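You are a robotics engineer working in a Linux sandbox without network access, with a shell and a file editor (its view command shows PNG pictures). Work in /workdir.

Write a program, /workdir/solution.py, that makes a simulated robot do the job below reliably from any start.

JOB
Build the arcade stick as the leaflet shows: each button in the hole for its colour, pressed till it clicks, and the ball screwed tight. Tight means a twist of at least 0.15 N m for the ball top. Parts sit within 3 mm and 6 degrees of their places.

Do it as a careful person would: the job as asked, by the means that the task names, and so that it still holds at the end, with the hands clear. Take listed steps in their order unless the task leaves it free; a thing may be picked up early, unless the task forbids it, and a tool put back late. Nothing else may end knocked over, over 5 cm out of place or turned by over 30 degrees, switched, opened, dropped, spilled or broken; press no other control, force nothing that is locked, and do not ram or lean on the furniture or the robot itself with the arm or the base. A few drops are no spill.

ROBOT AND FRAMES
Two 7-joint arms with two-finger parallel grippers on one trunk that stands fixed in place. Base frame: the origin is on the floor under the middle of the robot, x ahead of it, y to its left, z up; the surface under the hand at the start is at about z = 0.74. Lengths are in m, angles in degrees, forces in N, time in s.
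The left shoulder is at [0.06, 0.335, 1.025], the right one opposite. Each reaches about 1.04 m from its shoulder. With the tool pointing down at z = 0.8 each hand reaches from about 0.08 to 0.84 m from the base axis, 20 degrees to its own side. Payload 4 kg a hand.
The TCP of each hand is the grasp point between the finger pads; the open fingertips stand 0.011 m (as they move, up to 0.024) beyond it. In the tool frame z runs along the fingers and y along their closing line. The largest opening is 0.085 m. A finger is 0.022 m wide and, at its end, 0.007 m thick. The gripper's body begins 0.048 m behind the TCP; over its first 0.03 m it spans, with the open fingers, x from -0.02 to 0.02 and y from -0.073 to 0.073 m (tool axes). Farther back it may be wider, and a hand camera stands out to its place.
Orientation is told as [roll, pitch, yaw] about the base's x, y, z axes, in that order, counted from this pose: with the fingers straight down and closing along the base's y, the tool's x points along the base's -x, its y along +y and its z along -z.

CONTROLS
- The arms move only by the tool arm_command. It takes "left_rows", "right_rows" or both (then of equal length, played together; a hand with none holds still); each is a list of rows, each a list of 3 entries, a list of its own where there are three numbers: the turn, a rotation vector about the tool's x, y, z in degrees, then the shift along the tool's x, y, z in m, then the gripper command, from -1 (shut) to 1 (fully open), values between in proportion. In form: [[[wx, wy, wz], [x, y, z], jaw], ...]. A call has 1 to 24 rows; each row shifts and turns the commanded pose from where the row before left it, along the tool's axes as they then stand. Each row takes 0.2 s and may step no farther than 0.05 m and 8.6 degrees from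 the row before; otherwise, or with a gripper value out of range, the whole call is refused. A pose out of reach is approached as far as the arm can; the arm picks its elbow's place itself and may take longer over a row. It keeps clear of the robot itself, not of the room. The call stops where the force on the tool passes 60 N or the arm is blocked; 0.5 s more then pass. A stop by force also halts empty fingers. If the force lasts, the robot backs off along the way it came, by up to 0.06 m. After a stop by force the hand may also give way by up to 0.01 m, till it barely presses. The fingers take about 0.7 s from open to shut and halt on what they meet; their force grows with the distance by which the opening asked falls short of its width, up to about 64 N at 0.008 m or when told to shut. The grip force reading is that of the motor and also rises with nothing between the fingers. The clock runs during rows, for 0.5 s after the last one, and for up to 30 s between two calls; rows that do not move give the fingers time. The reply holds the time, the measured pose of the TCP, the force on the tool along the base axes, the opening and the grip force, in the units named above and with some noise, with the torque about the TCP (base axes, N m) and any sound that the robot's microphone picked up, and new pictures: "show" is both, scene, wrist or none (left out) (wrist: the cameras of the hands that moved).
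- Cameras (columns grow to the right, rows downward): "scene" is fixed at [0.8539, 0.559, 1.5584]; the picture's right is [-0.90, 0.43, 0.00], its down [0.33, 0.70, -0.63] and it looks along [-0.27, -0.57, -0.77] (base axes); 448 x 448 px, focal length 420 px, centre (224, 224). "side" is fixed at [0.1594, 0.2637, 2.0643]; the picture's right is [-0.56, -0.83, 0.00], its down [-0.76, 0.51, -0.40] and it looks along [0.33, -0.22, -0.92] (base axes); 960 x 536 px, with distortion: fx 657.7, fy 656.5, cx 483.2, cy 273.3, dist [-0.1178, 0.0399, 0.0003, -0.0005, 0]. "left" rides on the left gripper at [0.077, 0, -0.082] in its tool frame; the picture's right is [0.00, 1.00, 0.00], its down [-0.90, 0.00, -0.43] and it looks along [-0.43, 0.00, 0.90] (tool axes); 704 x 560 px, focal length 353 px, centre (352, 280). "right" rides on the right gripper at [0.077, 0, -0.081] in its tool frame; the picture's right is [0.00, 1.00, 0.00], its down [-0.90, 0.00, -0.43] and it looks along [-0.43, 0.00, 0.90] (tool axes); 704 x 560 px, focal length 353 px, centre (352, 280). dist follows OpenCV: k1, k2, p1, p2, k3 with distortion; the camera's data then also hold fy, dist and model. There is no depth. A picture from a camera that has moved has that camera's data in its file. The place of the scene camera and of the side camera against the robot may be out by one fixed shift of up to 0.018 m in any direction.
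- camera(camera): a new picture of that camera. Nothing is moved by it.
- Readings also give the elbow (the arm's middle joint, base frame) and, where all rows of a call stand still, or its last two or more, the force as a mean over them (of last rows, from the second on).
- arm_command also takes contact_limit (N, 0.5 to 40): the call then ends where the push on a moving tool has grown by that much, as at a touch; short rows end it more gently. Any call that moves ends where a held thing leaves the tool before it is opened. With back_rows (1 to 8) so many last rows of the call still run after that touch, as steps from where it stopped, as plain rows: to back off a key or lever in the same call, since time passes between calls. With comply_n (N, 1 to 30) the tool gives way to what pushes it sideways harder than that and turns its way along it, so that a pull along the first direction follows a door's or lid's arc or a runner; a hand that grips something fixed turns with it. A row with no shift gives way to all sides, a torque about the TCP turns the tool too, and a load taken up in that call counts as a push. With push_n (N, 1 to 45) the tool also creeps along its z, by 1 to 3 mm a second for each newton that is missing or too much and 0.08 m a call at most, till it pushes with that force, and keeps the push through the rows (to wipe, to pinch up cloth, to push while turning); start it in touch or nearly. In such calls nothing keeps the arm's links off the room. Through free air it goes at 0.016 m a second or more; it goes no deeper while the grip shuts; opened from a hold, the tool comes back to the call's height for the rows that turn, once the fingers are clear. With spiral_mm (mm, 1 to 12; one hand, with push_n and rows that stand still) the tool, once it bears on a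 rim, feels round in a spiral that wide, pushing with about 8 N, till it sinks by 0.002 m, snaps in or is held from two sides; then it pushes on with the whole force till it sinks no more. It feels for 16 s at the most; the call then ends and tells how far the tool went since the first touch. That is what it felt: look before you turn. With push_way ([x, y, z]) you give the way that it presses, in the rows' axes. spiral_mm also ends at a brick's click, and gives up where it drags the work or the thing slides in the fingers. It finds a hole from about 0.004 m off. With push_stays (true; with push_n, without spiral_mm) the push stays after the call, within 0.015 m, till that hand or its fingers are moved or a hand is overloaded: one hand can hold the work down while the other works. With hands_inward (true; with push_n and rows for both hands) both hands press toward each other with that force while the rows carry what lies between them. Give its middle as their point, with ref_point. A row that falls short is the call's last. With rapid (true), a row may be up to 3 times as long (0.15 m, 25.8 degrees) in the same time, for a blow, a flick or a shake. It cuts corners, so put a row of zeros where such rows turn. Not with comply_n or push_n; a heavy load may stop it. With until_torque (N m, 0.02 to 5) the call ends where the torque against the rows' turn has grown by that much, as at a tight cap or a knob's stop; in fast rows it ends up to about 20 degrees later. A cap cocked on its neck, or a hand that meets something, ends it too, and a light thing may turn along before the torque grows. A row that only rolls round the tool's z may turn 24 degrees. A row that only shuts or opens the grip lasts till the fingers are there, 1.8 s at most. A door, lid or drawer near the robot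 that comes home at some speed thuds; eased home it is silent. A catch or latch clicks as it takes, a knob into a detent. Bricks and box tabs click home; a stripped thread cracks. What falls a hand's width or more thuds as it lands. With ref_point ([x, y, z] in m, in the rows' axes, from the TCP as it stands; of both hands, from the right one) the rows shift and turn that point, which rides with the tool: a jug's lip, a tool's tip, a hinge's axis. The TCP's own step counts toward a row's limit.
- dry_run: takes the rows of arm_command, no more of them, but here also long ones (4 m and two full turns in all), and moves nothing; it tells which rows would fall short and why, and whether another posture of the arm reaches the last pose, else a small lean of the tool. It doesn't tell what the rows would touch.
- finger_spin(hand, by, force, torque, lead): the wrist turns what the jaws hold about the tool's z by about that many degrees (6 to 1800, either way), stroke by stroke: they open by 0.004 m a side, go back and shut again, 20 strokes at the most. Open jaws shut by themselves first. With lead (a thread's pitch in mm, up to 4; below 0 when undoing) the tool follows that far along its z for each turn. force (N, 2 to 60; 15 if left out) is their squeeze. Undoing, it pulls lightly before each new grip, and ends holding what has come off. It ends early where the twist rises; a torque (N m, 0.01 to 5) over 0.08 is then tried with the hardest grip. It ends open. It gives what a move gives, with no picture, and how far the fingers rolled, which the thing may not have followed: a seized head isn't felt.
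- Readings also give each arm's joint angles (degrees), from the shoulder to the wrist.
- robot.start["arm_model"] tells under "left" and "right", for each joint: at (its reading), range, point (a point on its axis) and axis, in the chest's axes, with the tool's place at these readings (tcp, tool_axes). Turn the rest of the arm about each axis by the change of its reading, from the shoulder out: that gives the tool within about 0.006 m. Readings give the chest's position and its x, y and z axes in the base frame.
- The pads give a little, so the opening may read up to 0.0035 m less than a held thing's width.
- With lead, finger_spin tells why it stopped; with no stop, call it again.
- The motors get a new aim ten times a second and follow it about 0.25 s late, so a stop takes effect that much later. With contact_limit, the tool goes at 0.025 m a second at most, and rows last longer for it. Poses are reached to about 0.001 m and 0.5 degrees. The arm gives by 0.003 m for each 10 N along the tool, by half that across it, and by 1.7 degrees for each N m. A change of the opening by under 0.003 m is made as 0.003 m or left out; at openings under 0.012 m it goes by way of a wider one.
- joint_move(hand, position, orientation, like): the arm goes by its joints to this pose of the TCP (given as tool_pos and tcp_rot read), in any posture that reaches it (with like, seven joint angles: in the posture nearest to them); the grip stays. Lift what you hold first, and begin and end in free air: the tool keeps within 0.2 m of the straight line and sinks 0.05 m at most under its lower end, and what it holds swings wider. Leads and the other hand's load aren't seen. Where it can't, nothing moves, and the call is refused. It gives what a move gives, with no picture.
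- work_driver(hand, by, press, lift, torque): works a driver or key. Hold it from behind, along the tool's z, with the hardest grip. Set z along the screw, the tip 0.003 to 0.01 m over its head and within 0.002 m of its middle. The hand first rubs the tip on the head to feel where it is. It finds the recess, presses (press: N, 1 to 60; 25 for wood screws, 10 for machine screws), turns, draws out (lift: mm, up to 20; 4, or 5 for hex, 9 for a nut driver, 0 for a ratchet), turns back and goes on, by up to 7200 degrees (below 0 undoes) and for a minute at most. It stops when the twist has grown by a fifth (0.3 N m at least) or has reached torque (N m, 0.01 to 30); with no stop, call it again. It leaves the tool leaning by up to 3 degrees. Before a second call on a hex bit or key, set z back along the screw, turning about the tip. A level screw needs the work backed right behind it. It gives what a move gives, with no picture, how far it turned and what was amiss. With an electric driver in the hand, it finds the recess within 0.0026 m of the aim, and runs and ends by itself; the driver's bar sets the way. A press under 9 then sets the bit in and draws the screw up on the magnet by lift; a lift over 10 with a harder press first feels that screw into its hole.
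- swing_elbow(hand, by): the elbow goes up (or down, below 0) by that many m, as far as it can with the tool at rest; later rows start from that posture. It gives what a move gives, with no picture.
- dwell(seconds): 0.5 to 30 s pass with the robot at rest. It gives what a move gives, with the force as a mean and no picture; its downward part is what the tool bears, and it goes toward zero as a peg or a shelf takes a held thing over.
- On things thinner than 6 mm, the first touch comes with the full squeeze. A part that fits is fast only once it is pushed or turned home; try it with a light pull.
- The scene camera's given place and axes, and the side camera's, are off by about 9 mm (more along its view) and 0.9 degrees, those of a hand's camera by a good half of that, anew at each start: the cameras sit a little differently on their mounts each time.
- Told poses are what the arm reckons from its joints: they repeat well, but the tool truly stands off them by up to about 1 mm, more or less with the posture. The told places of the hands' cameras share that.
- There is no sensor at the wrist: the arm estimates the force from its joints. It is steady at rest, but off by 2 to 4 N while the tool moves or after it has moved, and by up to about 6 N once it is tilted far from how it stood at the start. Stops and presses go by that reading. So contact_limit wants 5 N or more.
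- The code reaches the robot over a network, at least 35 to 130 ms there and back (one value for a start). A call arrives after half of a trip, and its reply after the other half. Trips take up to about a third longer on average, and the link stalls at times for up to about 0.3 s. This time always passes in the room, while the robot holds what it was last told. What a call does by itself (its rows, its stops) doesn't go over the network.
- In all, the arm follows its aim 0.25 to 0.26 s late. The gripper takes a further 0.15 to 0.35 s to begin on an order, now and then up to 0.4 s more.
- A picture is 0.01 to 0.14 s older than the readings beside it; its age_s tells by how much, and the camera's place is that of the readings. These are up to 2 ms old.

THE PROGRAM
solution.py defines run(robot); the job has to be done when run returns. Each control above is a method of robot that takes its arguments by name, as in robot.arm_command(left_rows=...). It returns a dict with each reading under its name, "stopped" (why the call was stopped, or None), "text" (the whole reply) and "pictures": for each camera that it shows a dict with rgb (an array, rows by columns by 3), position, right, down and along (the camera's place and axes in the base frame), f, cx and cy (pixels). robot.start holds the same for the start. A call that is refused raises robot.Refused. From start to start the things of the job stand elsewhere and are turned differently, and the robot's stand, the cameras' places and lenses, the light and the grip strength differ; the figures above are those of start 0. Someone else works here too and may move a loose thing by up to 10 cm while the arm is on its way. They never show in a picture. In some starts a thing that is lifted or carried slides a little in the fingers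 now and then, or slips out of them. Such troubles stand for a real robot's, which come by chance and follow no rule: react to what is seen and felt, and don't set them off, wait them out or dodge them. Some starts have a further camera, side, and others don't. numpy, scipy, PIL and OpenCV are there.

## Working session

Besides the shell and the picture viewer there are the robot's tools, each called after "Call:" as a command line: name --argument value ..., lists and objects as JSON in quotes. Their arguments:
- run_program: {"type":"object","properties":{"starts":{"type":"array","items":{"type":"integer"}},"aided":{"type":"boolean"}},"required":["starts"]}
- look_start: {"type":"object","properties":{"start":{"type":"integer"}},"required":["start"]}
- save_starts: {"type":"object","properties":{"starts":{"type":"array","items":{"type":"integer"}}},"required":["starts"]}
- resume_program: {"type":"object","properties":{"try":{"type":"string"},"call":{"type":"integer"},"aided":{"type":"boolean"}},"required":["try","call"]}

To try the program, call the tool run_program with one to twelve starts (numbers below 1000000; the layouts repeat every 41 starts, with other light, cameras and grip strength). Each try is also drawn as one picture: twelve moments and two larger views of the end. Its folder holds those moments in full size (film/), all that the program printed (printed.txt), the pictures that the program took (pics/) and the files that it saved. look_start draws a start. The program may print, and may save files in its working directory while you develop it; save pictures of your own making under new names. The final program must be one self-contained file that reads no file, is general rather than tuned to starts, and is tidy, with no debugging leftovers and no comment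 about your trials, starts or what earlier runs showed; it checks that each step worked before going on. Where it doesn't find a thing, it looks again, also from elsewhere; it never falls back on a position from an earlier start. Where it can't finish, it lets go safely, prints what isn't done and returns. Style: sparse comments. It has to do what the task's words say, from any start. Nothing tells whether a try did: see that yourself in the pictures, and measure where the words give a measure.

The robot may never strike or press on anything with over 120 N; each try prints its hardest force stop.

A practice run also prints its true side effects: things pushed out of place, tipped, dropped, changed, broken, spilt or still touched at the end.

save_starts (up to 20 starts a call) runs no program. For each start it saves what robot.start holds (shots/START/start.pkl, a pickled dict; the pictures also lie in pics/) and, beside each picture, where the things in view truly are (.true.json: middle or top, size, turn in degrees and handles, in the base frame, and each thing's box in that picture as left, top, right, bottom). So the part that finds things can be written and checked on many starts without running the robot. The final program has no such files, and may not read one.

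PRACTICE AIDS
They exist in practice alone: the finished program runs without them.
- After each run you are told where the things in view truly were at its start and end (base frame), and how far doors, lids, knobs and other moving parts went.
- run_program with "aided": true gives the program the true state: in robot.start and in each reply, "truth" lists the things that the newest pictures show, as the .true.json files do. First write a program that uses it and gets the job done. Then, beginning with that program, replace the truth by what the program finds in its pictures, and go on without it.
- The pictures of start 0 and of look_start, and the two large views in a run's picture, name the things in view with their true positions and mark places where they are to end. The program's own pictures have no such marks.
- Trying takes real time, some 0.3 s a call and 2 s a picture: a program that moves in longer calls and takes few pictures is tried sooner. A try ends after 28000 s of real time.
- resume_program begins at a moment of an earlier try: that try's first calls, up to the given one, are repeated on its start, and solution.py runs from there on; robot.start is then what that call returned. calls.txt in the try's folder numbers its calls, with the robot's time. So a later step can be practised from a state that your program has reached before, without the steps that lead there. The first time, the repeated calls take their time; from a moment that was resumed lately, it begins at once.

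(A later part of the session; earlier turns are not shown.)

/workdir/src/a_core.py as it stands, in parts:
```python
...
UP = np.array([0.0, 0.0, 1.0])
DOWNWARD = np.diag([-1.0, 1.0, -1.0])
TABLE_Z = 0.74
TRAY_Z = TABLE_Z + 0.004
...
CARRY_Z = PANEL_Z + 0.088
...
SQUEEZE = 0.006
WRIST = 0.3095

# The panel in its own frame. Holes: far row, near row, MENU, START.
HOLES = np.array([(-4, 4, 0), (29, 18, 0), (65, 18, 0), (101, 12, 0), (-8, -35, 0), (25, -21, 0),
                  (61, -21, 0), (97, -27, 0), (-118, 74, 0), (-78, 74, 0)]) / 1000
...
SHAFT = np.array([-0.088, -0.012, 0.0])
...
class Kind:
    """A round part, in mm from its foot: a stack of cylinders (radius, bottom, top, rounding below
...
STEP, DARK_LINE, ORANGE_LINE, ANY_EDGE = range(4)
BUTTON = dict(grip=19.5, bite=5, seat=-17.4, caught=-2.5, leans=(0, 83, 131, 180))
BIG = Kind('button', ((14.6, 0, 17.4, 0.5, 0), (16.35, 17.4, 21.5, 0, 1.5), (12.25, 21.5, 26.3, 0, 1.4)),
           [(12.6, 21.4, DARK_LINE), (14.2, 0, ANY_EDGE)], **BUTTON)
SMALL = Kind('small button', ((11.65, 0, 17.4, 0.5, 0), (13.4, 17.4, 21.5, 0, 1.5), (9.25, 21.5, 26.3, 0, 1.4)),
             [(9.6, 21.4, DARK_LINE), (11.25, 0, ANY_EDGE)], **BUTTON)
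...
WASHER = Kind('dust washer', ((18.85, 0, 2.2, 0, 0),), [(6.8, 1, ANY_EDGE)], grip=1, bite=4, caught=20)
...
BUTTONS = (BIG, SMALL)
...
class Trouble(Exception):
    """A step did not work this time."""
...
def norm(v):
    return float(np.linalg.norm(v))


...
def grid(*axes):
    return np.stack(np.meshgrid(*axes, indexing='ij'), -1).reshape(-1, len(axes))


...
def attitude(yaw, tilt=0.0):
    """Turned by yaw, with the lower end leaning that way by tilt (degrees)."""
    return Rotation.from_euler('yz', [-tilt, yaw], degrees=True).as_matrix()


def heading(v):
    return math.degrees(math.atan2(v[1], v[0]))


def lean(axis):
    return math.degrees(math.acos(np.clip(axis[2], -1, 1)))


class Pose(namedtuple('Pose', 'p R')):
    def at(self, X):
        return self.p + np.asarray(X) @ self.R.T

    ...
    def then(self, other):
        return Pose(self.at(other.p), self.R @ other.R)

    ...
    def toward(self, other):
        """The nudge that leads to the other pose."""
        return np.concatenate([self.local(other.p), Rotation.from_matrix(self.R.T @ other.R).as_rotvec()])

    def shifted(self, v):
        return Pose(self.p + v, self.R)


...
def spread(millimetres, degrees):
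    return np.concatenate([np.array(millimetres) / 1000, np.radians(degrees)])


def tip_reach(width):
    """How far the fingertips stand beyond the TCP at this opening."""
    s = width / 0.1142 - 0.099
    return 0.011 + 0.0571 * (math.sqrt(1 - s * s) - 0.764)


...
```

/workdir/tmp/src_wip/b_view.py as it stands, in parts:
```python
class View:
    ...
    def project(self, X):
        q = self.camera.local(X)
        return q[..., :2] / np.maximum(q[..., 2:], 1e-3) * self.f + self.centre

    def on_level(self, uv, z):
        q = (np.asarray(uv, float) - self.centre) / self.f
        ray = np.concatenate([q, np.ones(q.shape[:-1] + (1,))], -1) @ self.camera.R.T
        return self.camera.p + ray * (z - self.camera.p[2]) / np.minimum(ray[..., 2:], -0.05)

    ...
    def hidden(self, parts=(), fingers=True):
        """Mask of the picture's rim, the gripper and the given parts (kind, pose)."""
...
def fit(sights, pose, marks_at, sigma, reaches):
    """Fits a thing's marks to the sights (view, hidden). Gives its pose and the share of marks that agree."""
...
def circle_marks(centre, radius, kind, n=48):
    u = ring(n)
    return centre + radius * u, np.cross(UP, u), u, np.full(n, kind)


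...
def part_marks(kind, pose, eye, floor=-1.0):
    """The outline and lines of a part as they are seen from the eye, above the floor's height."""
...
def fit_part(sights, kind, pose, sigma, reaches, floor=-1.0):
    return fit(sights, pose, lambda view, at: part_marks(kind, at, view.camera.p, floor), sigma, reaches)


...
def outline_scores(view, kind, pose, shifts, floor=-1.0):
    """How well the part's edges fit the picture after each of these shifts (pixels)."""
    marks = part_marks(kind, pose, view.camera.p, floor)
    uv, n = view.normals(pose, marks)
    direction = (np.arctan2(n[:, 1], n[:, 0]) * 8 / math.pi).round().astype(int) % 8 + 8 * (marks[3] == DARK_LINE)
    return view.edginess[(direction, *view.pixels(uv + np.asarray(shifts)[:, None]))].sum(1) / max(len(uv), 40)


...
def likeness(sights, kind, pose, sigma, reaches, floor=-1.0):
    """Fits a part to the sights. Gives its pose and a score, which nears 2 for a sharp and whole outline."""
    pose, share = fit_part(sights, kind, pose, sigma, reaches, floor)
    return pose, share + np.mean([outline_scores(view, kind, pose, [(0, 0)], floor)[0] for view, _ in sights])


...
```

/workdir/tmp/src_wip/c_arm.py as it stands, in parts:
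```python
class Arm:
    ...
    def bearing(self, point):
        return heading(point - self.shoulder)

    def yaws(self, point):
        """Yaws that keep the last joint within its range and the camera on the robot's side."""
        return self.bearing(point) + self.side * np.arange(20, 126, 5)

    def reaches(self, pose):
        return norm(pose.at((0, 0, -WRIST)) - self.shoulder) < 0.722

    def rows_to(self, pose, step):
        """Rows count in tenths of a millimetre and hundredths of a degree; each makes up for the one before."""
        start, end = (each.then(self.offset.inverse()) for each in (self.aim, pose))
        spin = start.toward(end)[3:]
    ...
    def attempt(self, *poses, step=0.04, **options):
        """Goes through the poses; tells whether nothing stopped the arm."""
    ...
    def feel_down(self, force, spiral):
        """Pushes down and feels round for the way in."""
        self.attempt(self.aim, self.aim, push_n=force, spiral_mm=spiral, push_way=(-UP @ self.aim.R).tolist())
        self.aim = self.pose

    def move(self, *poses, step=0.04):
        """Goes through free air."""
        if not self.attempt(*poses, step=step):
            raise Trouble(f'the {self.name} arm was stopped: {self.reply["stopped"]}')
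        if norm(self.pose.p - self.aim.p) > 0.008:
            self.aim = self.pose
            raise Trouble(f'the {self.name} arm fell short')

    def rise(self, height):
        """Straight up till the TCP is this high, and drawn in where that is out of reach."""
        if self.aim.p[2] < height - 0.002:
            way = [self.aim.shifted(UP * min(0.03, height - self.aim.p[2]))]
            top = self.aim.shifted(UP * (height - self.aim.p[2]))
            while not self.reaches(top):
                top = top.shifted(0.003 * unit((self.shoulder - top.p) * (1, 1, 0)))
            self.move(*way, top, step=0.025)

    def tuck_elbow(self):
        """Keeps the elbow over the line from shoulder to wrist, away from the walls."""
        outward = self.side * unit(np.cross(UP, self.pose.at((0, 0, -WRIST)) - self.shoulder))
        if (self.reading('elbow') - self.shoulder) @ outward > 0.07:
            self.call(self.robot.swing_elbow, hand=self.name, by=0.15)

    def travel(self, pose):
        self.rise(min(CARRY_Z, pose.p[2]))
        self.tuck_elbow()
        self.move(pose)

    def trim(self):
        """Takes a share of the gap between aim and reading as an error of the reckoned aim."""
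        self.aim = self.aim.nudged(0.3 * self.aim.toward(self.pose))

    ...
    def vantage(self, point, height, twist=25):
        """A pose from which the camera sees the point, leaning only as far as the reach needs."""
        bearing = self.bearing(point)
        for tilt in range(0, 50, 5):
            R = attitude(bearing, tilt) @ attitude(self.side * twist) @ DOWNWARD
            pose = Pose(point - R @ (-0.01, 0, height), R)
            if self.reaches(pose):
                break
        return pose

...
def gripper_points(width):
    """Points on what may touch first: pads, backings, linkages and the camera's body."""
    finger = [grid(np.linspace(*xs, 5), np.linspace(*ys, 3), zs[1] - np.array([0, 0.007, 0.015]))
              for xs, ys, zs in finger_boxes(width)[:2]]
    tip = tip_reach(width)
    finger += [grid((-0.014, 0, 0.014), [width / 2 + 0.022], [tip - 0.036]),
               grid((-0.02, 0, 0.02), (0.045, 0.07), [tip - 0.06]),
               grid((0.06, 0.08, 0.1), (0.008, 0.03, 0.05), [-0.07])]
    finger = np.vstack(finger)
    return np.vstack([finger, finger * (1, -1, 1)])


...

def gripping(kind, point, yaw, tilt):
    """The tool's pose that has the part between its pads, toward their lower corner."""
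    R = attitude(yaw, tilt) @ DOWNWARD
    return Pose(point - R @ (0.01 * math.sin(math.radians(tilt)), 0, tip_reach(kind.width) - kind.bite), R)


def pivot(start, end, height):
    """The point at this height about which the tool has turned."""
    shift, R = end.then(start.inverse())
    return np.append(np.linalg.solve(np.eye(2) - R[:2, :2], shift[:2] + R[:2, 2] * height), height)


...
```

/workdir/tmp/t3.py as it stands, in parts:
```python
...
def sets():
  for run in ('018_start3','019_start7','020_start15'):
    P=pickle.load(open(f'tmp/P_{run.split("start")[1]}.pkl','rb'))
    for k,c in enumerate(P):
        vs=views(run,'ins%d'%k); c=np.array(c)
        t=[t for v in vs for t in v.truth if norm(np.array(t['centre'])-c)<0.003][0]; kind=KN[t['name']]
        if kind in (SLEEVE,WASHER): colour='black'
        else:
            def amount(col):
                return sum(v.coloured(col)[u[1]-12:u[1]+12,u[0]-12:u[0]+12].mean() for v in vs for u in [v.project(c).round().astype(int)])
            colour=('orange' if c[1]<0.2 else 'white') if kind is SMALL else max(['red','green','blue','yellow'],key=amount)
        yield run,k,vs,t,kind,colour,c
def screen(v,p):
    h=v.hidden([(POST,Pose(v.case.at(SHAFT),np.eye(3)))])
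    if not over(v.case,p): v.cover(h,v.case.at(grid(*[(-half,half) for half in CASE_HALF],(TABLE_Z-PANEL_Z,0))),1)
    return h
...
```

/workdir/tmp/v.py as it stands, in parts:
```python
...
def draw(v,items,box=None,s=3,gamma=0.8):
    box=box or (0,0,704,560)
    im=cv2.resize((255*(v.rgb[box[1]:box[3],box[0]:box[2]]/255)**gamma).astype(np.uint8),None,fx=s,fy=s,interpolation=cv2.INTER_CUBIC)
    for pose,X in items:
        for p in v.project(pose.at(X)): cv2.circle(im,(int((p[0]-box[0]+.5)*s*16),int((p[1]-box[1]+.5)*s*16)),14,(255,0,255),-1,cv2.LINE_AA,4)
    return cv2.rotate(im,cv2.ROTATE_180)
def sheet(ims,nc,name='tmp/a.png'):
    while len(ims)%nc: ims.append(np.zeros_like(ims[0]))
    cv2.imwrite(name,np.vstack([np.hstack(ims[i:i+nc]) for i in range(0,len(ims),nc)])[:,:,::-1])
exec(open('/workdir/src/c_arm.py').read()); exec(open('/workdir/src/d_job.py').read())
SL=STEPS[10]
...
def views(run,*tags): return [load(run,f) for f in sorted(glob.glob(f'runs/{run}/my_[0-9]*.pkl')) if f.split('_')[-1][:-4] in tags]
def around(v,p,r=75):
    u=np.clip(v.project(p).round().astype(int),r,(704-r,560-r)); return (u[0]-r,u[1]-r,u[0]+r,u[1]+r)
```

```bash
cd /workdir; diff <(grep -A3 '^BIG' tmp/src_016/a_core.py) <(grep -A3 '^BIG' src/a_core.py); cat > tmp/t5.py <<'E'
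exec(open('tmp/v.py').read())
OLD={BIG:Kind('b',((14.6,0,17.4,2.5,0),(16.35,17.4,21.5,0,1.5),(12.25,21.5,26.3,0,1.4)),[(12.6,21.4,DARK_LINE)],**BUTTON),
SMALL:Kind('s',((11.65,0,17.4,2.5,0),(13.4,17.4,21.5,0,1.5),(9.25,21.5,26.3,0,1.4)),[(9.6,21.4,DARK_LINE)],**BUTTON)}
R=[]
for run in ('016_start9','016_start14','016_start19'):
    for v in views(run,'low'):
        k=v.step.kind
        if k not in OLD: continue
        out=[]
        for kk in (OLD[k],k):
            p,s=fit_part([(v,v.hidden(fingers=False))],kk,v.tool.then(v.held),spread((0.15,0.3,2),(0.2,2,0.01)),(4,2,1.5))
            out.append((p,s))
        d=out[0][0].toward(out[1][0])
        R.append([*d[:3]*1000,*np.degrees(d[3:5]),out[0][1],out[1][1]])
R=np.array(R); print(len(R)); print(R.mean(0),R.std(0),abs(R).max(0),R.min(0))
vs=[v for v in views('016_start14','low') if v.step.kind in OLD][:6]
sheet([draw(v,[(P,part_marks(v.step.kind,P,v.camera.p)[0][::2])],around(v,P.p,75),3) for v in vs for P in [fit_part([(v,v.hidden(fingers=False))],v.step.kind,v.tool.then(v.held),spread((0.15,0.3,2),(0.2,2,0.01)),(4,2,1.5))[0]]],3)
E
python tmp/t5.py
```

```text
1,4c1,4
< BIG = Kind('button', ((14.6, 0, 17.4, 2.5, 0), (16.35, 17.4, 21.5, 0, 1.5), (12.25, 21.5, 26.3, 0, 1.4)),
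<            [(12.6, 21.4, DARK_LINE)], 19.5, 5)
< SMALL = Kind('small button', ((11.65, 0, 17.4, 2.5, 0), (13.4, 17.4, 21.5, 0, 1.5), (9.25, 21.5, 26.3, 0, 1.4)),
<              [(9.6, 21.4, DARK_LINE)], 19.5, 5)
---
> BIG = Kind('button', ((14.6, 0, 17.4, 0.5, 0), (16.35, 17.4, 21.5, 0, 1.5), (12.25, 21.5, 26.3, 0, 1.4)),
>            [(12.6, 21.4, DARK_LINE), (14.2, 0, ANY_EDGE)], **BUTTON)
> SMALL = Kind('small button', ((11.65, 0, 17.4, 0.5, 0), (13.4, 17.4, 21.5, 0, 1.5), (9.25, 21.5, 26.3, 0, 1.4)),
>              [(9.6, 21.4, DARK_LINE), (11.25, 0, ANY_EDGE)], **BUTTON)
30
[ 0.04  0.    0.18 -0.01 -1.28  0.8   0.73] [0.07 0.02 0.24 0.02 0.89 0.07 0.08] [0.15 0.1  0.89 0.06 3.57 0.87 0.85] [-0.1  -0.03 -0.1  -0.06 -3.57  0.59  0.5 ]
```

View /workdir/tmp/a.png

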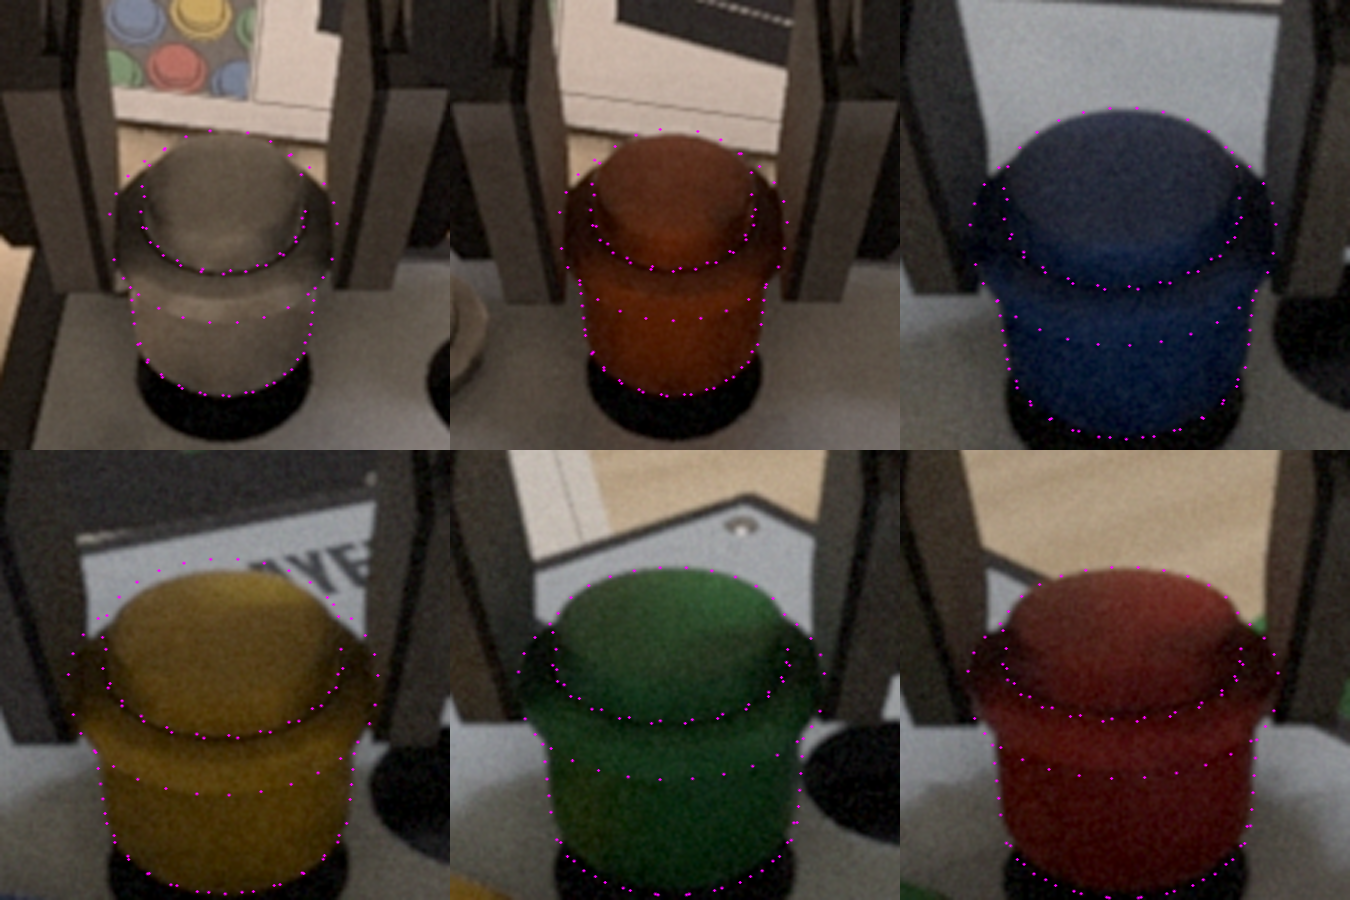

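```bash
cd /workdir; cat > tmp/t6.py <<'E'
exec(open('tmp/t3.py').read().split("def main")[0])
ims=[]
for run,k,vs,t,kind,colour,c in sets():
    if kind in BUTTONS and (t['tilt']>170 or (80<t['tilt']<86 and len(ims)%6 and 0)):
        print(run,k,kind.name,colour,t['tilt'],c,t['centre'],t['size'])
        for v in vs[:2]: ims.append(draw(v,[],around(v,c,45),3,0.6))
n=0
for run,k,vs,t,kind,colour,c in sets():
    if kind is BIG and 80<t['tilt']<86 and n<2:
        n+=1
        for v in vs: ims.append(draw(v,[],around(v,c,45),3,0.6))
sheet(ims[:20],5)
E
python tmp/t6.py
```

```text
018_start3 10 small button orange 180 [0.51 0.11 0.75] [0.507, 0.108, 0.754] [0.027, 0.027, 0.027]
019_start7 7 button red 180 [ 0.64 -0.15  0.75] [0.641, -0.147, 0.754] [0.033, 0.033, 0.027]
019_start7 8 button blue 180 [ 0.57 -0.16  0.75] [0.566, -0.157, 0.754] [0.033, 0.033, 0.027]
```

View /workdir/tmp/a.png

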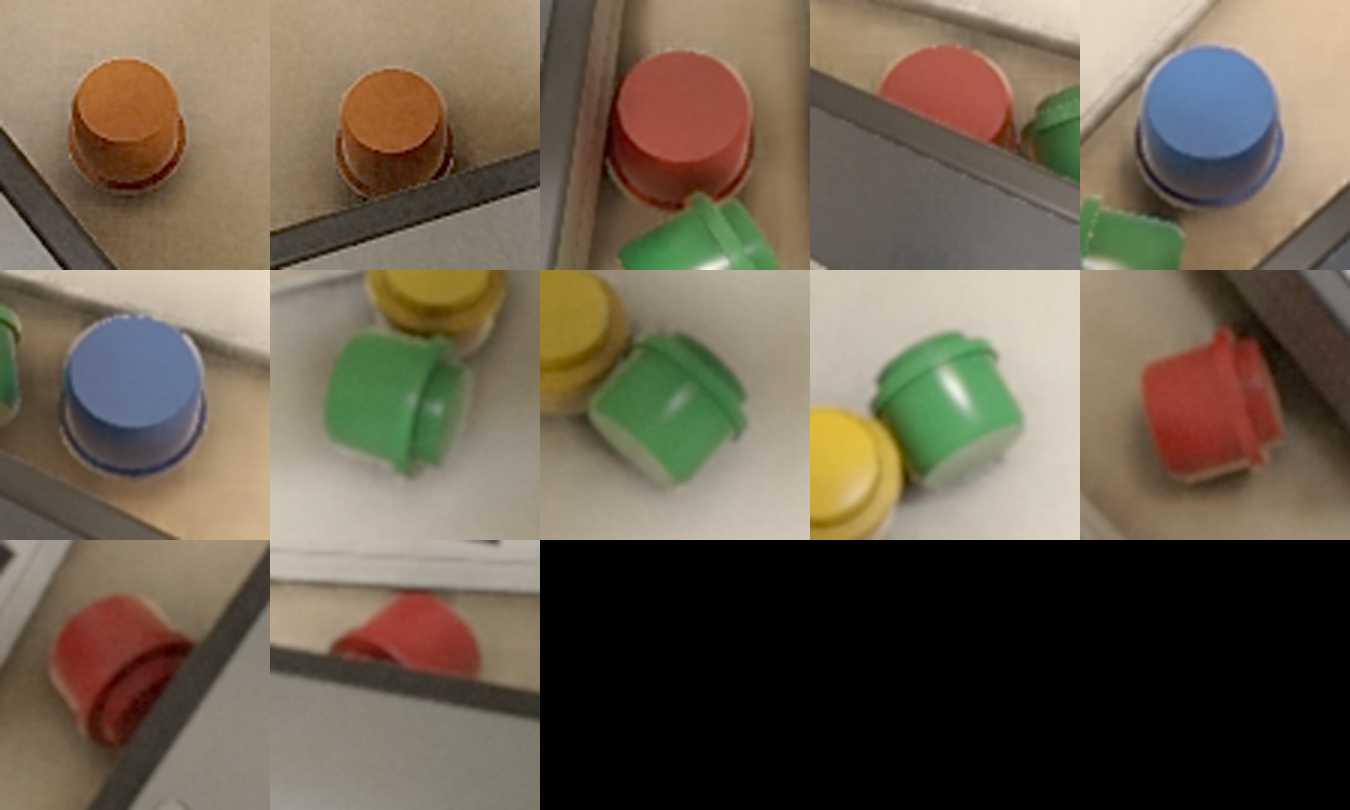

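```bash
cd /workdir; cat > tmp/t7.py <<'E'
exec(open('tmp/t3.py').read().split("def main")[0])
for run,k,vs,t,kind,colour,c in sets():
    if kind in BUTTONS and t['tilt']>170:
        sights=[(v,screen(v,c)) for v in vs]
        out=[]
        for r in np.arange(-2,0.3,0.25):
            rr=kind.stack[0,0]+r/1000
            m=circle_marks(np.zeros(3),rr,ANY_EDGE,96)
            p,s=fit(sights,Pose(np.append(c[:2],0.7675),np.eye(3)),lambda *_:m,spread((2,2,2),(.01,.01,.01)),(4,3,2))
            out.append('%.2f:%.2f z%.1f'%(rr*1000,s,(p.p[2]-TABLE_Z)*1000))
        print(run,k,*out)
E
python tmp/t7.py; cat tmp/geo.py | head -40
```

```text
018_start3 10 9.65:0.82 z27.4 9.90:0.89 z27.1 10.15:0.92 z27.0 10.40:0.77 z26.7 10.65:0.55 z26.8 10.90:0.52 z26.7 11.15:0.45 z26.9 11.40:0.43 z27.2 11.65:0.44 z27.1 11.90:0.43 z27.1
019_start7 7 12.60:0.73 z28.1 12.85:0.81 z27.4 13.10:0.88 z27.5 13.35:0.72 z27.5 13.60:0.63 z27.1 13.85:0.57 z26.2 14.10:0.56 z25.5 14.35:0.61 z25.0 14.60:0.64 z24.5 14.85:0.62 z24.1
019_start7 8 12.60:0.67 z27.8 12.85:0.83 z27.5 13.10:0.86 z27.7 13.35:0.72 z28.2 13.60:0.61 z28.4 13.85:0.46 z28.3 14.10:0.40 z27.6 14.35:0.55 z25.4 14.60:0.60 z24.8 14.85:0.61 z24.3
exec(open('tmp/v.py').read())
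runs=sys.argv[2:]; which=sys.argv[1]
def make(g):
    if which in('BIG','SMALL'): return Kind(which,((g[0],0,g[1],g[2],0),(g[3],g[1],g[4],0,g[5]),(g[6],g[4],g[7],0,g[8])),[(g[9],g[10],DARK_LINE)],19.5,5)
    if which=='SLEEVE': return Kind(which,((g[0],0,g[1],g[2],g[3]),),[(g[4],g[1],ANY_EDGE)],19,7)
    if which=='WASHER': return Kind(which,((g[0],0,g[1],0,0),),[(g[2],1,ANY_EDGE)],1,4)
K=globals()[which]; s=K.stack*1000+(0,K.foot*1000,K.foot*1000,0,0); L=K.lines[0]
if which in('BIG','SMALL'): g0=np.array([s[0,0],s[0,2],s[0,3],s[1,0],s[1,2],s[1,4],s[2,0],s[2,2],s[2,4],L[0]*1000,(L[1]+K.foot)*1000]); names='rb zf0 rhob rf zf1 rhof rc zc rhoc rr zr'
elif which=='SLEEVE': g0=np.array([s[0,0],s[0,2],s[0,3],s[0,4],L[0]*1000]); names='r h rho0 rho1 ri'
else: g0=np.array([s[0,0],s[0,2],L[0]*1000]); names='r h ri'
D=[]
for run in runs:
    vs=views(run,'pre','high','low','placed')
    for i,v in enumerate(vs):
        if v.step is None or v.step.kind is not K: continue
        if v.tag=='pre':
            if i+1>=len(vs) or vs[i+1].tag!='high': continue
            z=TRAY_Z+K.foot+(0.012 if K is WASHER else 0); H=Pose(v.tool.at([0,0,0.02]),np.eye(3)); H=Pose(np.r_[H.p[:2],z],H.R)
            c=[p for p in spot(v,K,v.step.colour,z,v.case) if norm(p.pose.p-H.p)<0.02]
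            if c: D.append((v,c[0].pose,spread((3,3,0.1),(0.05,)*3),v.hidden(),-1))
        elif v.tag=='high':
            H=v.held; v2=vs[i+1]
            for w in (v,v2):
                p=w.tool.then(H); D.append((w,p,spread((3,1,0.2),(0.3,1,0.01)),w.hidden(fingers=False),-1))
D=D[::max(1,len(D)//45)]
g=g0.copy(); xs=[np.zeros(6) for _ in D]
def pts(k,v,p,idx=None):
    m=part_marks(k,p,v.camera.p); return m
for it,reach in enumerate((5,4,3,2,2,1.5,1.5,1.5)):
    k=make(g); WASHER=k if which=='WASHER' else WASHER
    A=np.diag(np.full(len(g),1.0)); b=-(g-g0)*1.0; tot=[]
    for i,(v,p,sig,hid,fl) in enumerate(D):
        for _ in range(2):
            m=v.match(p.nudged(xs[i]),part_marks(k,p.nudged(xs[i]),v.camera.p),reach,hid)
            xs[i]=solve(lambda x:v.misfit(p.nudged(x),m),xs[i],sig,reach/4)
        P=p.nudged(xs[i]); r=v.misfit(P,m); X=m[0]; Jg=[]
        for j in range(len(g)):
            g2=g.copy(); g2[j]+=0.02; k2=make(g2); W0=WASHER; WASHER=k2 if which=='WASHER' else WASHER; X2=part_marks(k2,P,v.camera.p)[0]; WASHER=W0
            X1=part_marks(k,P,v.camera.p)[0]
            d=np.linalg.norm(X[:,None]-X1[None],axis=2); Xa=X1[d.argmin(1)]
```

```bash
cd /workdir; sed -i 's/(14.6, 0, 17.4, 0.5, 0)/(14.6, 0, 17.4, 2.5, 0)/; s/(11.65, 0, 17.4, 0.5, 0)/(11.65, 0, 17.4, 2.5, 0)/; s/(14.2, 0, ANY_EDGE)/(13.1, 0, ANY_EDGE)/; s/(11.25, 0, ANY_EDGE)/(10.1, 0, ANY_EDGE)/' src/a_core.py; python tmp/t5.py; sed -i "s/colour=('orange' if c\[1\]<0.2 else 'white') if kind is SMALL/colour=('orange' if amount('orange')>2.2 and np.mean([v.hsv[v.pixels(v.project(c))][1] for v in vs])>0.6 else 'white') if kind is SMALL/" tmp/t3.py; time python tmp/t3.py
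```

```text
30
[ 0.   0.   0.   0.  -0.   0.8  0.8] [0.   0.   0.01 0.   0.06 0.07 0.07] [0.02 0.02 0.04 0.01 0.29 0.87 0.87] [-0.01 -0.01 -0.02 -0.01 -0.29  0.59  0.6 ]
3 0 sleeve black 90 90 [-2.8  0.4 -0.4] 1.63/1.50 
3 1 dust w black 180 0 [-2.2 -0.1 -0.2] 1.98/0.00 
3 2 button blue 0 5 [0.2 0.5 1.5] 1.07/0.91 BAD
3 3 button green 83 83 [ 0.5  0.1 -0.5] 1.27/0.89 
3 4 button red 83 81 [ 0.1  1.2 -0.5] 1.01/0.74 
3 5 button green 0 6 [1.3 0.4 2.6] 1.23/1.06 BAD
3 6 button red 131 132 [ 0.3 -0.3 -0.8] 1.45/1.02 
3 7 button blue 83 84 [-0.4  0.5 -0.4] 1.20/0.85 
3 8 button yellow 0 5 [0.4 0.6 2.1] 1.30/1.09 BAD
3 9 small  white 83 83 [-3.4 -0.6 -0.1] 1.49/0.96 
3 10 small  orange 180 179 [-2.3  0.6 -1.1] 1.54/1.11 
3 11 ball t red 39 4 [-2.7  0.1  0.9] 1.66/0.00 
7 0 sleeve black 0 0 [ 1.5 -0.4  1.4] 1.54/0.87 
7 1 dust w black 0 1 [ 2.  -0.4  0.1] 1.75/0.00 
7 2 button blue 0 6 [ 0.6 -0.6  2.8] 1.35/1.19 BAD
7 3 button yellow 131 131 [-0.1 -0.9 -0.1] 1.56/0.94 
7 4 button green 83 84 [ 0.4 -0.9  1.3] 1.12/0.81 
7 5 button red 83 84 [ 0.3 -1.3  0. ] 1.40/0.94 
7 6 button green 83 82 [ 1.1 -0.9  1. ] 1.27/0.87 
7 7 button red 180 179 [ 0.1 -1.3 -0.7] 1.22/0.94 
7 8 button blue 180 179 [ 0.4 -1.3 -0.2] 1.52/1.23 
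7 9 button yellow 83 83 [ 0.7 -0.7 -0.4] 1.46/0.98 
7 10 small  orange 83 83 [ 1.4  0.3 -0.5] 1.38/1.02 
7 11 ball t red 56 9 [ 1.5 -0.6  0.1] 1.48/1.46 
15 0 sleeve black 0 1 [-0.2 -1.7  1. ] 1.77/0.96 
15 1 dust w black 0 1 [ 0.2 -1.9 -0.7] 1.99/0.00 
15 2 button blue 170 171 [-0.6 -0.3 -0.9] 1.57/1.14 
15 3 button yellow 83 83 [-1.3  0.4 -0.4] 1.45/1.04 
15 4 button green 62 62 [-0.4  0.1  0.2] 1.61/0.77 
15 5 button red 83 83 [-0.5  0.3 -0.2] 1.42/1.03 
15 6 button green 83 83 [-1.   0.6 -0.6] 1.39/0.94 
15 7 button red 83 84 [-0.4 -0.2 -0.7] 1.21/0.76 
15 8 button blue 0 1 [-0.7  0.4  0.6] 1.44/1.18 
15 9 button yellow 83 82 [-0.5 -0.1  0.1] 1.26/0.86 
15 10 small  white 83 84 [ 0.2 -1.6 -0.5] 1.29/0.87 
15 11 small  orange 83 83 [ 0.8 -1.  -0.4] 1.42/1.02 
15 12 ball t red 0 6 [ 0.2 -2.2  0.5] 1.48/0.00 
real	1m16.521s
user	1m15.374s
sys	0m1.376s
```

```bash
cd /workdir; cat > tmp/t8.py <<'E'
exec(open('tmp/v.py').read())
# close look scores without colour, and in-place scores with negatives
import collections
S=collections.defaultdict(list)
def local(view,kind,pose,hid):
    shifts=grid(*[np.arange(-16,17)]*2)
    best=shifts[outline_scores(view,kind,pose,shifts).argmax()]
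    pose=Pose(view.on_level(view.project(pose.p)+best,pose.p[2]),pose.R)
    return likeness([(view,hid)],kind,pose,spread((3,3,0.05),(0.05,)*3),(3,2))
for d in sorted(glob.glob('runs/016_*')):
    run=d[5:]
    vs=views(run,'pre','high','placed')
    for i,v in enumerate(vs):
        k=v.step.kind
        if v.tag=='pre':
            z=TRAY_Z+k.foot+(0.012 if k is WASHER else 0)
            tilt=lean(-v.tool.R[:,2]); g=v.tool.at((0.01*math.sin(math.radians(tilt)),0,tip_reach(k.width)-k.bite))
            P=Pose(np.r_[g[:2],z],np.eye(3)); p,s=local(v,k,P,v.hidden())
            good=any(w.tag=='high' for w in vs[i+1:i+3])
            S[('pre',k.name,v.step.colour=='white',good)].append(s)
            if not good: print(run,v.n,k.name,v.step.colour,'%.2f'%s,(p.p-P.p)*1000)
            if i%3==0: S[('empty',k.name)].append(local(v,k,P.shifted((0.0,0.024,0)),v.hidden())[1])
        if v.tag in('placed','high'):
            place=SHAFT if v.step.hole is None else HOLES[v.step.hole]
            seat=Pose(v.case.at(place)+UP*(k.seat+k.foot+0.001),np.eye(3))
            if v.tag=='high':
                if v.step.hole is None or v.step.hole in(7,9): continue
                seat=Pose(v.case.at(HOLES[v.step.hole+1])+UP*(k.seat+k.foot+0.001),np.eye(3))
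            p,s=likeness([(v,v.hidden())],k,seat,spread((0.3,0.3,3),(3,3,0.01)),(8,4,2,1.5),v.case.p[2]+0.0005)
            S[(v.tag,k.name,v.step.colour=='white')].append(s)
for k in sorted(S,key=str): print(k,len(S[k]),np.percentile(S[k],[0,10,50,90,100]))
E
python tmp/t8.py
```

```text
016_start10 7 small button white 1.33 [-0.11 -0.88 -0.  ]
016_start10 8 small button white 0.27 [ 9.75 -3.18 -0.  ]
016_start13 35 button yellow 1.51 [-1.96  0.62 -0.  ]
016_start13 36 button yellow 0.36 [ 8.89  5.4  -0.  ]
016_start15 7 small button white 1.37 [0.99 0.09 0.  ]
016_start15 8 small button white 1.72 [0.4  0.12 0.01]
016_start15 18 small button white 1.35 [0.41 0.23 0.  ]
016_start15 19 small button white 1.68 [0.61 0.03 0.01]
016_start17 27 button blue 1.32 [ 2.42 -0.2  -0.  ]
016_start17 28 button blue 0.15 [-8.17 -3.85 -0.  ]
016_start18 7 small button white 1.50 [ 0.29 -0.39  0.  ]
016_start18 8 small button white 1.50 [0.4  0.1  0.01]
('empty', 'ball top') 1 [0.25 0.25 0.25 0.25 0.25]
('empty', 'button') 43 [0.12 0.19 0.3  0.38 0.59]
('empty', 'dust washer') 8 [0.32 0.32 0.35 0.5  0.52]
('empty', 'sleeve') 5 [0.16 0.21 0.32 0.36 0.37]
('empty', 'small button') 19 [0.22 0.24 0.4  0.49 0.5 ]
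('high', 'button', False) 56 [0.04 0.26 0.6  0.79 1.06]
('high', 'small button', True) 8 [0.31 0.37 0.49 0.61 0.65]
('placed', 'ball top', False) 6 [1.77 1.8  1.85 1.9  1.93]
('placed', 'button', False) 128 [1.32 1.47 1.59 1.74 1.82]
('placed', 'dust washer', False) 6 [0.96 0.97 1.22 1.38 1.45]
('placed', 'sleeve', False) 7 [1.1  1.12 1.23 1.33 1.35]
('placed', 'small button', False) 16 [1.49 1.54 1.64 1.75 1.76]
('placed', 'small button', True) 16 [1.44 1.52 1.59 1.73 1.78]
('pre', 'ball top', False, True) 12 [1.5  1.54 1.69 1.78 1.81]
('pre', 'button', False, False) 4 [0.15 0.21 0.84 1.45 1.51]
('pre', 'button', False, True) 128 [1.06 1.26 1.48 1.63 1.71]
('pre', 'dust washer', False, True) 16 [1.8  1.85 1.89 1.96 1.97]
('pre', 'sleeve', False, True) 16 [1.48 1.49 1.67 1.73 1.78]
('pre', 'small button', False, True) 16 [1.13 1.38 1.48 1.62 1.65]
('pre', 'small button', True, False) 8 [0.27 1.01 1.43 1.69 1.72]
('pre', 'small button', True, True) 16 [1.21 1.32 1.47 1.53 1.59]
```

```bash
cd /workdir; cp -r src tmp/src_wip2; python - <<'E'
import re
s=open('src/c_arm.py').read()
s=s.replace('''    def yaws(self, point):
        """Yaws that keep the last joint within its range and the camera on the robot's side."""
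        return self.bearing(point) + self.side * np.arange(20, 126, 5)

    def reaches(self, pose):
        return norm(pose.at((0, 0, -WRIST)) - self.shoulder) < 0.722
''','''    def yaws(self, point):
        """Yaws that keep the last joint within its range; the first has the camera on the robot's side."""
        return self.bearing(point) + self.side * np.arange(20, 171, 5)

    def reaches(self, pose):
        """The wrist is within reach, does not stand out to the wall, and the tool hardly leans inward."""
        wrist = pose.at((0, 0, -WRIST))
        return (norm(wrist - self.shoulder) < 0.722 and self.side * wrist[1] < max(0.42, self.side * pose.p[1] + 0.01)
                and pose.R[:, 2] @ attitude(self.bearing(pose.p))[:, 0] > -0.35)
''')
s=s.replace('''        if not self.attempt(*poses, step=step):
            raise Trouble(f'the {self.name} arm was stopped: {self.reply["stopped"]}')
        if norm(self.pose.p - self.aim.p) > 0.008:
            self.aim = self.pose
            raise Trouble(f'the {self.name} arm fell short')
''','''        for way in (poses, poses[-1:]):
            if not self.attempt(*way, step=step):
                raise Trouble(f'the {self.name} arm was stopped: {self.reply["stopped"]}')
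            if norm(self.pose.p - self.aim.p) < 0.006:
                return
            self.aim = self.pose
        raise Trouble(f'the {self.name} arm fell short')
''')
s=s.replace('''            while not self.reaches(top):
''','''            while norm(top.at((0, 0, -WRIST)) - self.shoulder) > REACH:
''')
s=s.replace("< 0.722 and","< REACH and")
s=s.replace('''        self.tuck_elbow()
        self.move(pose)
''','''        self.tuck_elbow()
        start, end = ((self.side * heading(-each.R[:, 0]) + 90) % 360 for each in (self.aim, pose))
        if abs(end - start) > 150:
            self.move(Pose(np.array([0.5, 0.25 * self.side, 0.95]), attitude(90 * self.side) @ DOWNWARD))
        self.move(pose)
''')
s=s.replace('''        self.attempt(self.aim, self.aim, push_n=force, spiral_mm=spiral, push_way=(-UP @ self.aim.R).tolist())
        self.aim = self.pose
''','''        rest = self.force
        self.attempt(self.aim, self.aim, push_n=force, spiral_mm=spiral, push_way=(-UP @ self.aim.R).tolist())
        if norm((self.force - rest)[:2]) > 6:
            self.attempt(*[self.aim] * 6, comply_n=3)
        self.aim = self.pose
''')
s=s.replace('''            pose = Pose(point - R @ (-0.01, 0, height), R)
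''','''            pose = Pose(point - R @ (-0.01, 0, max(height, (CARRY_Z + 0.015 - point[2]) / -R[2, 2])), R)
''')
s=s.replace('''               grid((0.06, 0.08, 0.1), (0.008, 0.03, 0.05), [-0.07])]''','''               grid((-0.04, 0.04), (0.01, 0.04), (-0.08, -0.12)),
               grid((0.06, 0.08, 0.1), (0.008, 0.03, 0.05), [-0.07])]''')
s=s.replace('''"""Points on what may touch first: pads, backings, linkages and the camera's body."""''','''"""Points on what may touch first: pads, backings, linkages, the body and the camera."""''')
s=s[:s.index('def gripping(')]+'''def gripping(point, yaw, tilt, width, bite):
    """The tool's pose that has the point between its pads, toward their lower corner."""
    R = attitude(yaw, tilt) @ DOWNWARD
    return Pose(point - R @ (0.01 * math.sin(math.radians(tilt)), 0, tip_reach(width) - bite), R)


'''+s[s.index('def pivot('):]
open('src/c_arm.py','w').write(s)
s=open('src/a_core.py').read()
s=s.replace("WRIST = 0.3095\n","WRIST = 0.3095\nREACH = 0.722\n")
open('src/a_core.py','w').write(s)
E
grep -n "reaches\|REACH" src/c_arm.py; cat tmp/reach.py | head -50
```

```text
48:    def reaches(self, pose):
51:        return (norm(wrist - self.shoulder) < REACH and self.side * wrist[1] < max(0.42, self.side * pose.p[1] + 0.01)
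113:            while norm(top.at((0, 0, -WRIST)) - self.shoulder) > REACH:
152:            if self.reaches(pose):
import json, numpy as np, sys
sys.path.insert(0,'.')
from lib0 import *
def things(s):
    th={}
    for c in ('scene','left','right','side'):
        for t in json.load(open(f'shots/{s}/pics/000_{c}.true.json'))['things']: th[(t['name'],tuple(t['centre']))]=t
    n={}
    for (k,_),t in th.items(): n.setdefault(k,[]).append(t)
    return n
def dist(h,p,ztip,t):
    S=np.array([0.06,0.335*(1 if h=='left' else -1),1.025]); d=np.linalg.norm(p-S[:2]); L=0.3095+0.0235
    return np.hypot(d-L*np.sin(np.radians(t)),ztip+L*np.cos(np.radians(t))-S[2])
def need(h,p,z,lim=0.722):
    for t in range(0,50):
        if dist(h,np.array(p[:2]),z,t)<lim: return t
if __name__=='__main__':
  for s in range(40):
    n=things(s); st=n['arcade stick'][0]; c=(*st['centre'][:2],st['yaw'])
    print(s,c,'R holes',[need('right',hole(c,j),0.835) for j in range(8)],'R tray',max(need('right',t['centre'],0.835) for t in n['arcade button']),'L small',[need('left',hole(c,j),0.835) for j in (8,9)],'L shaft %.3f'%dist('left',hole(c,10),0.845,0),'R shaft %.3f'%dist('right',hole(c,10),0.845,0),'L tray',max(need('left',t['centre'],0.845) for k in ('ball top','shaft sleeve','dust washer','small arcade button') for t in n[k]))
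```

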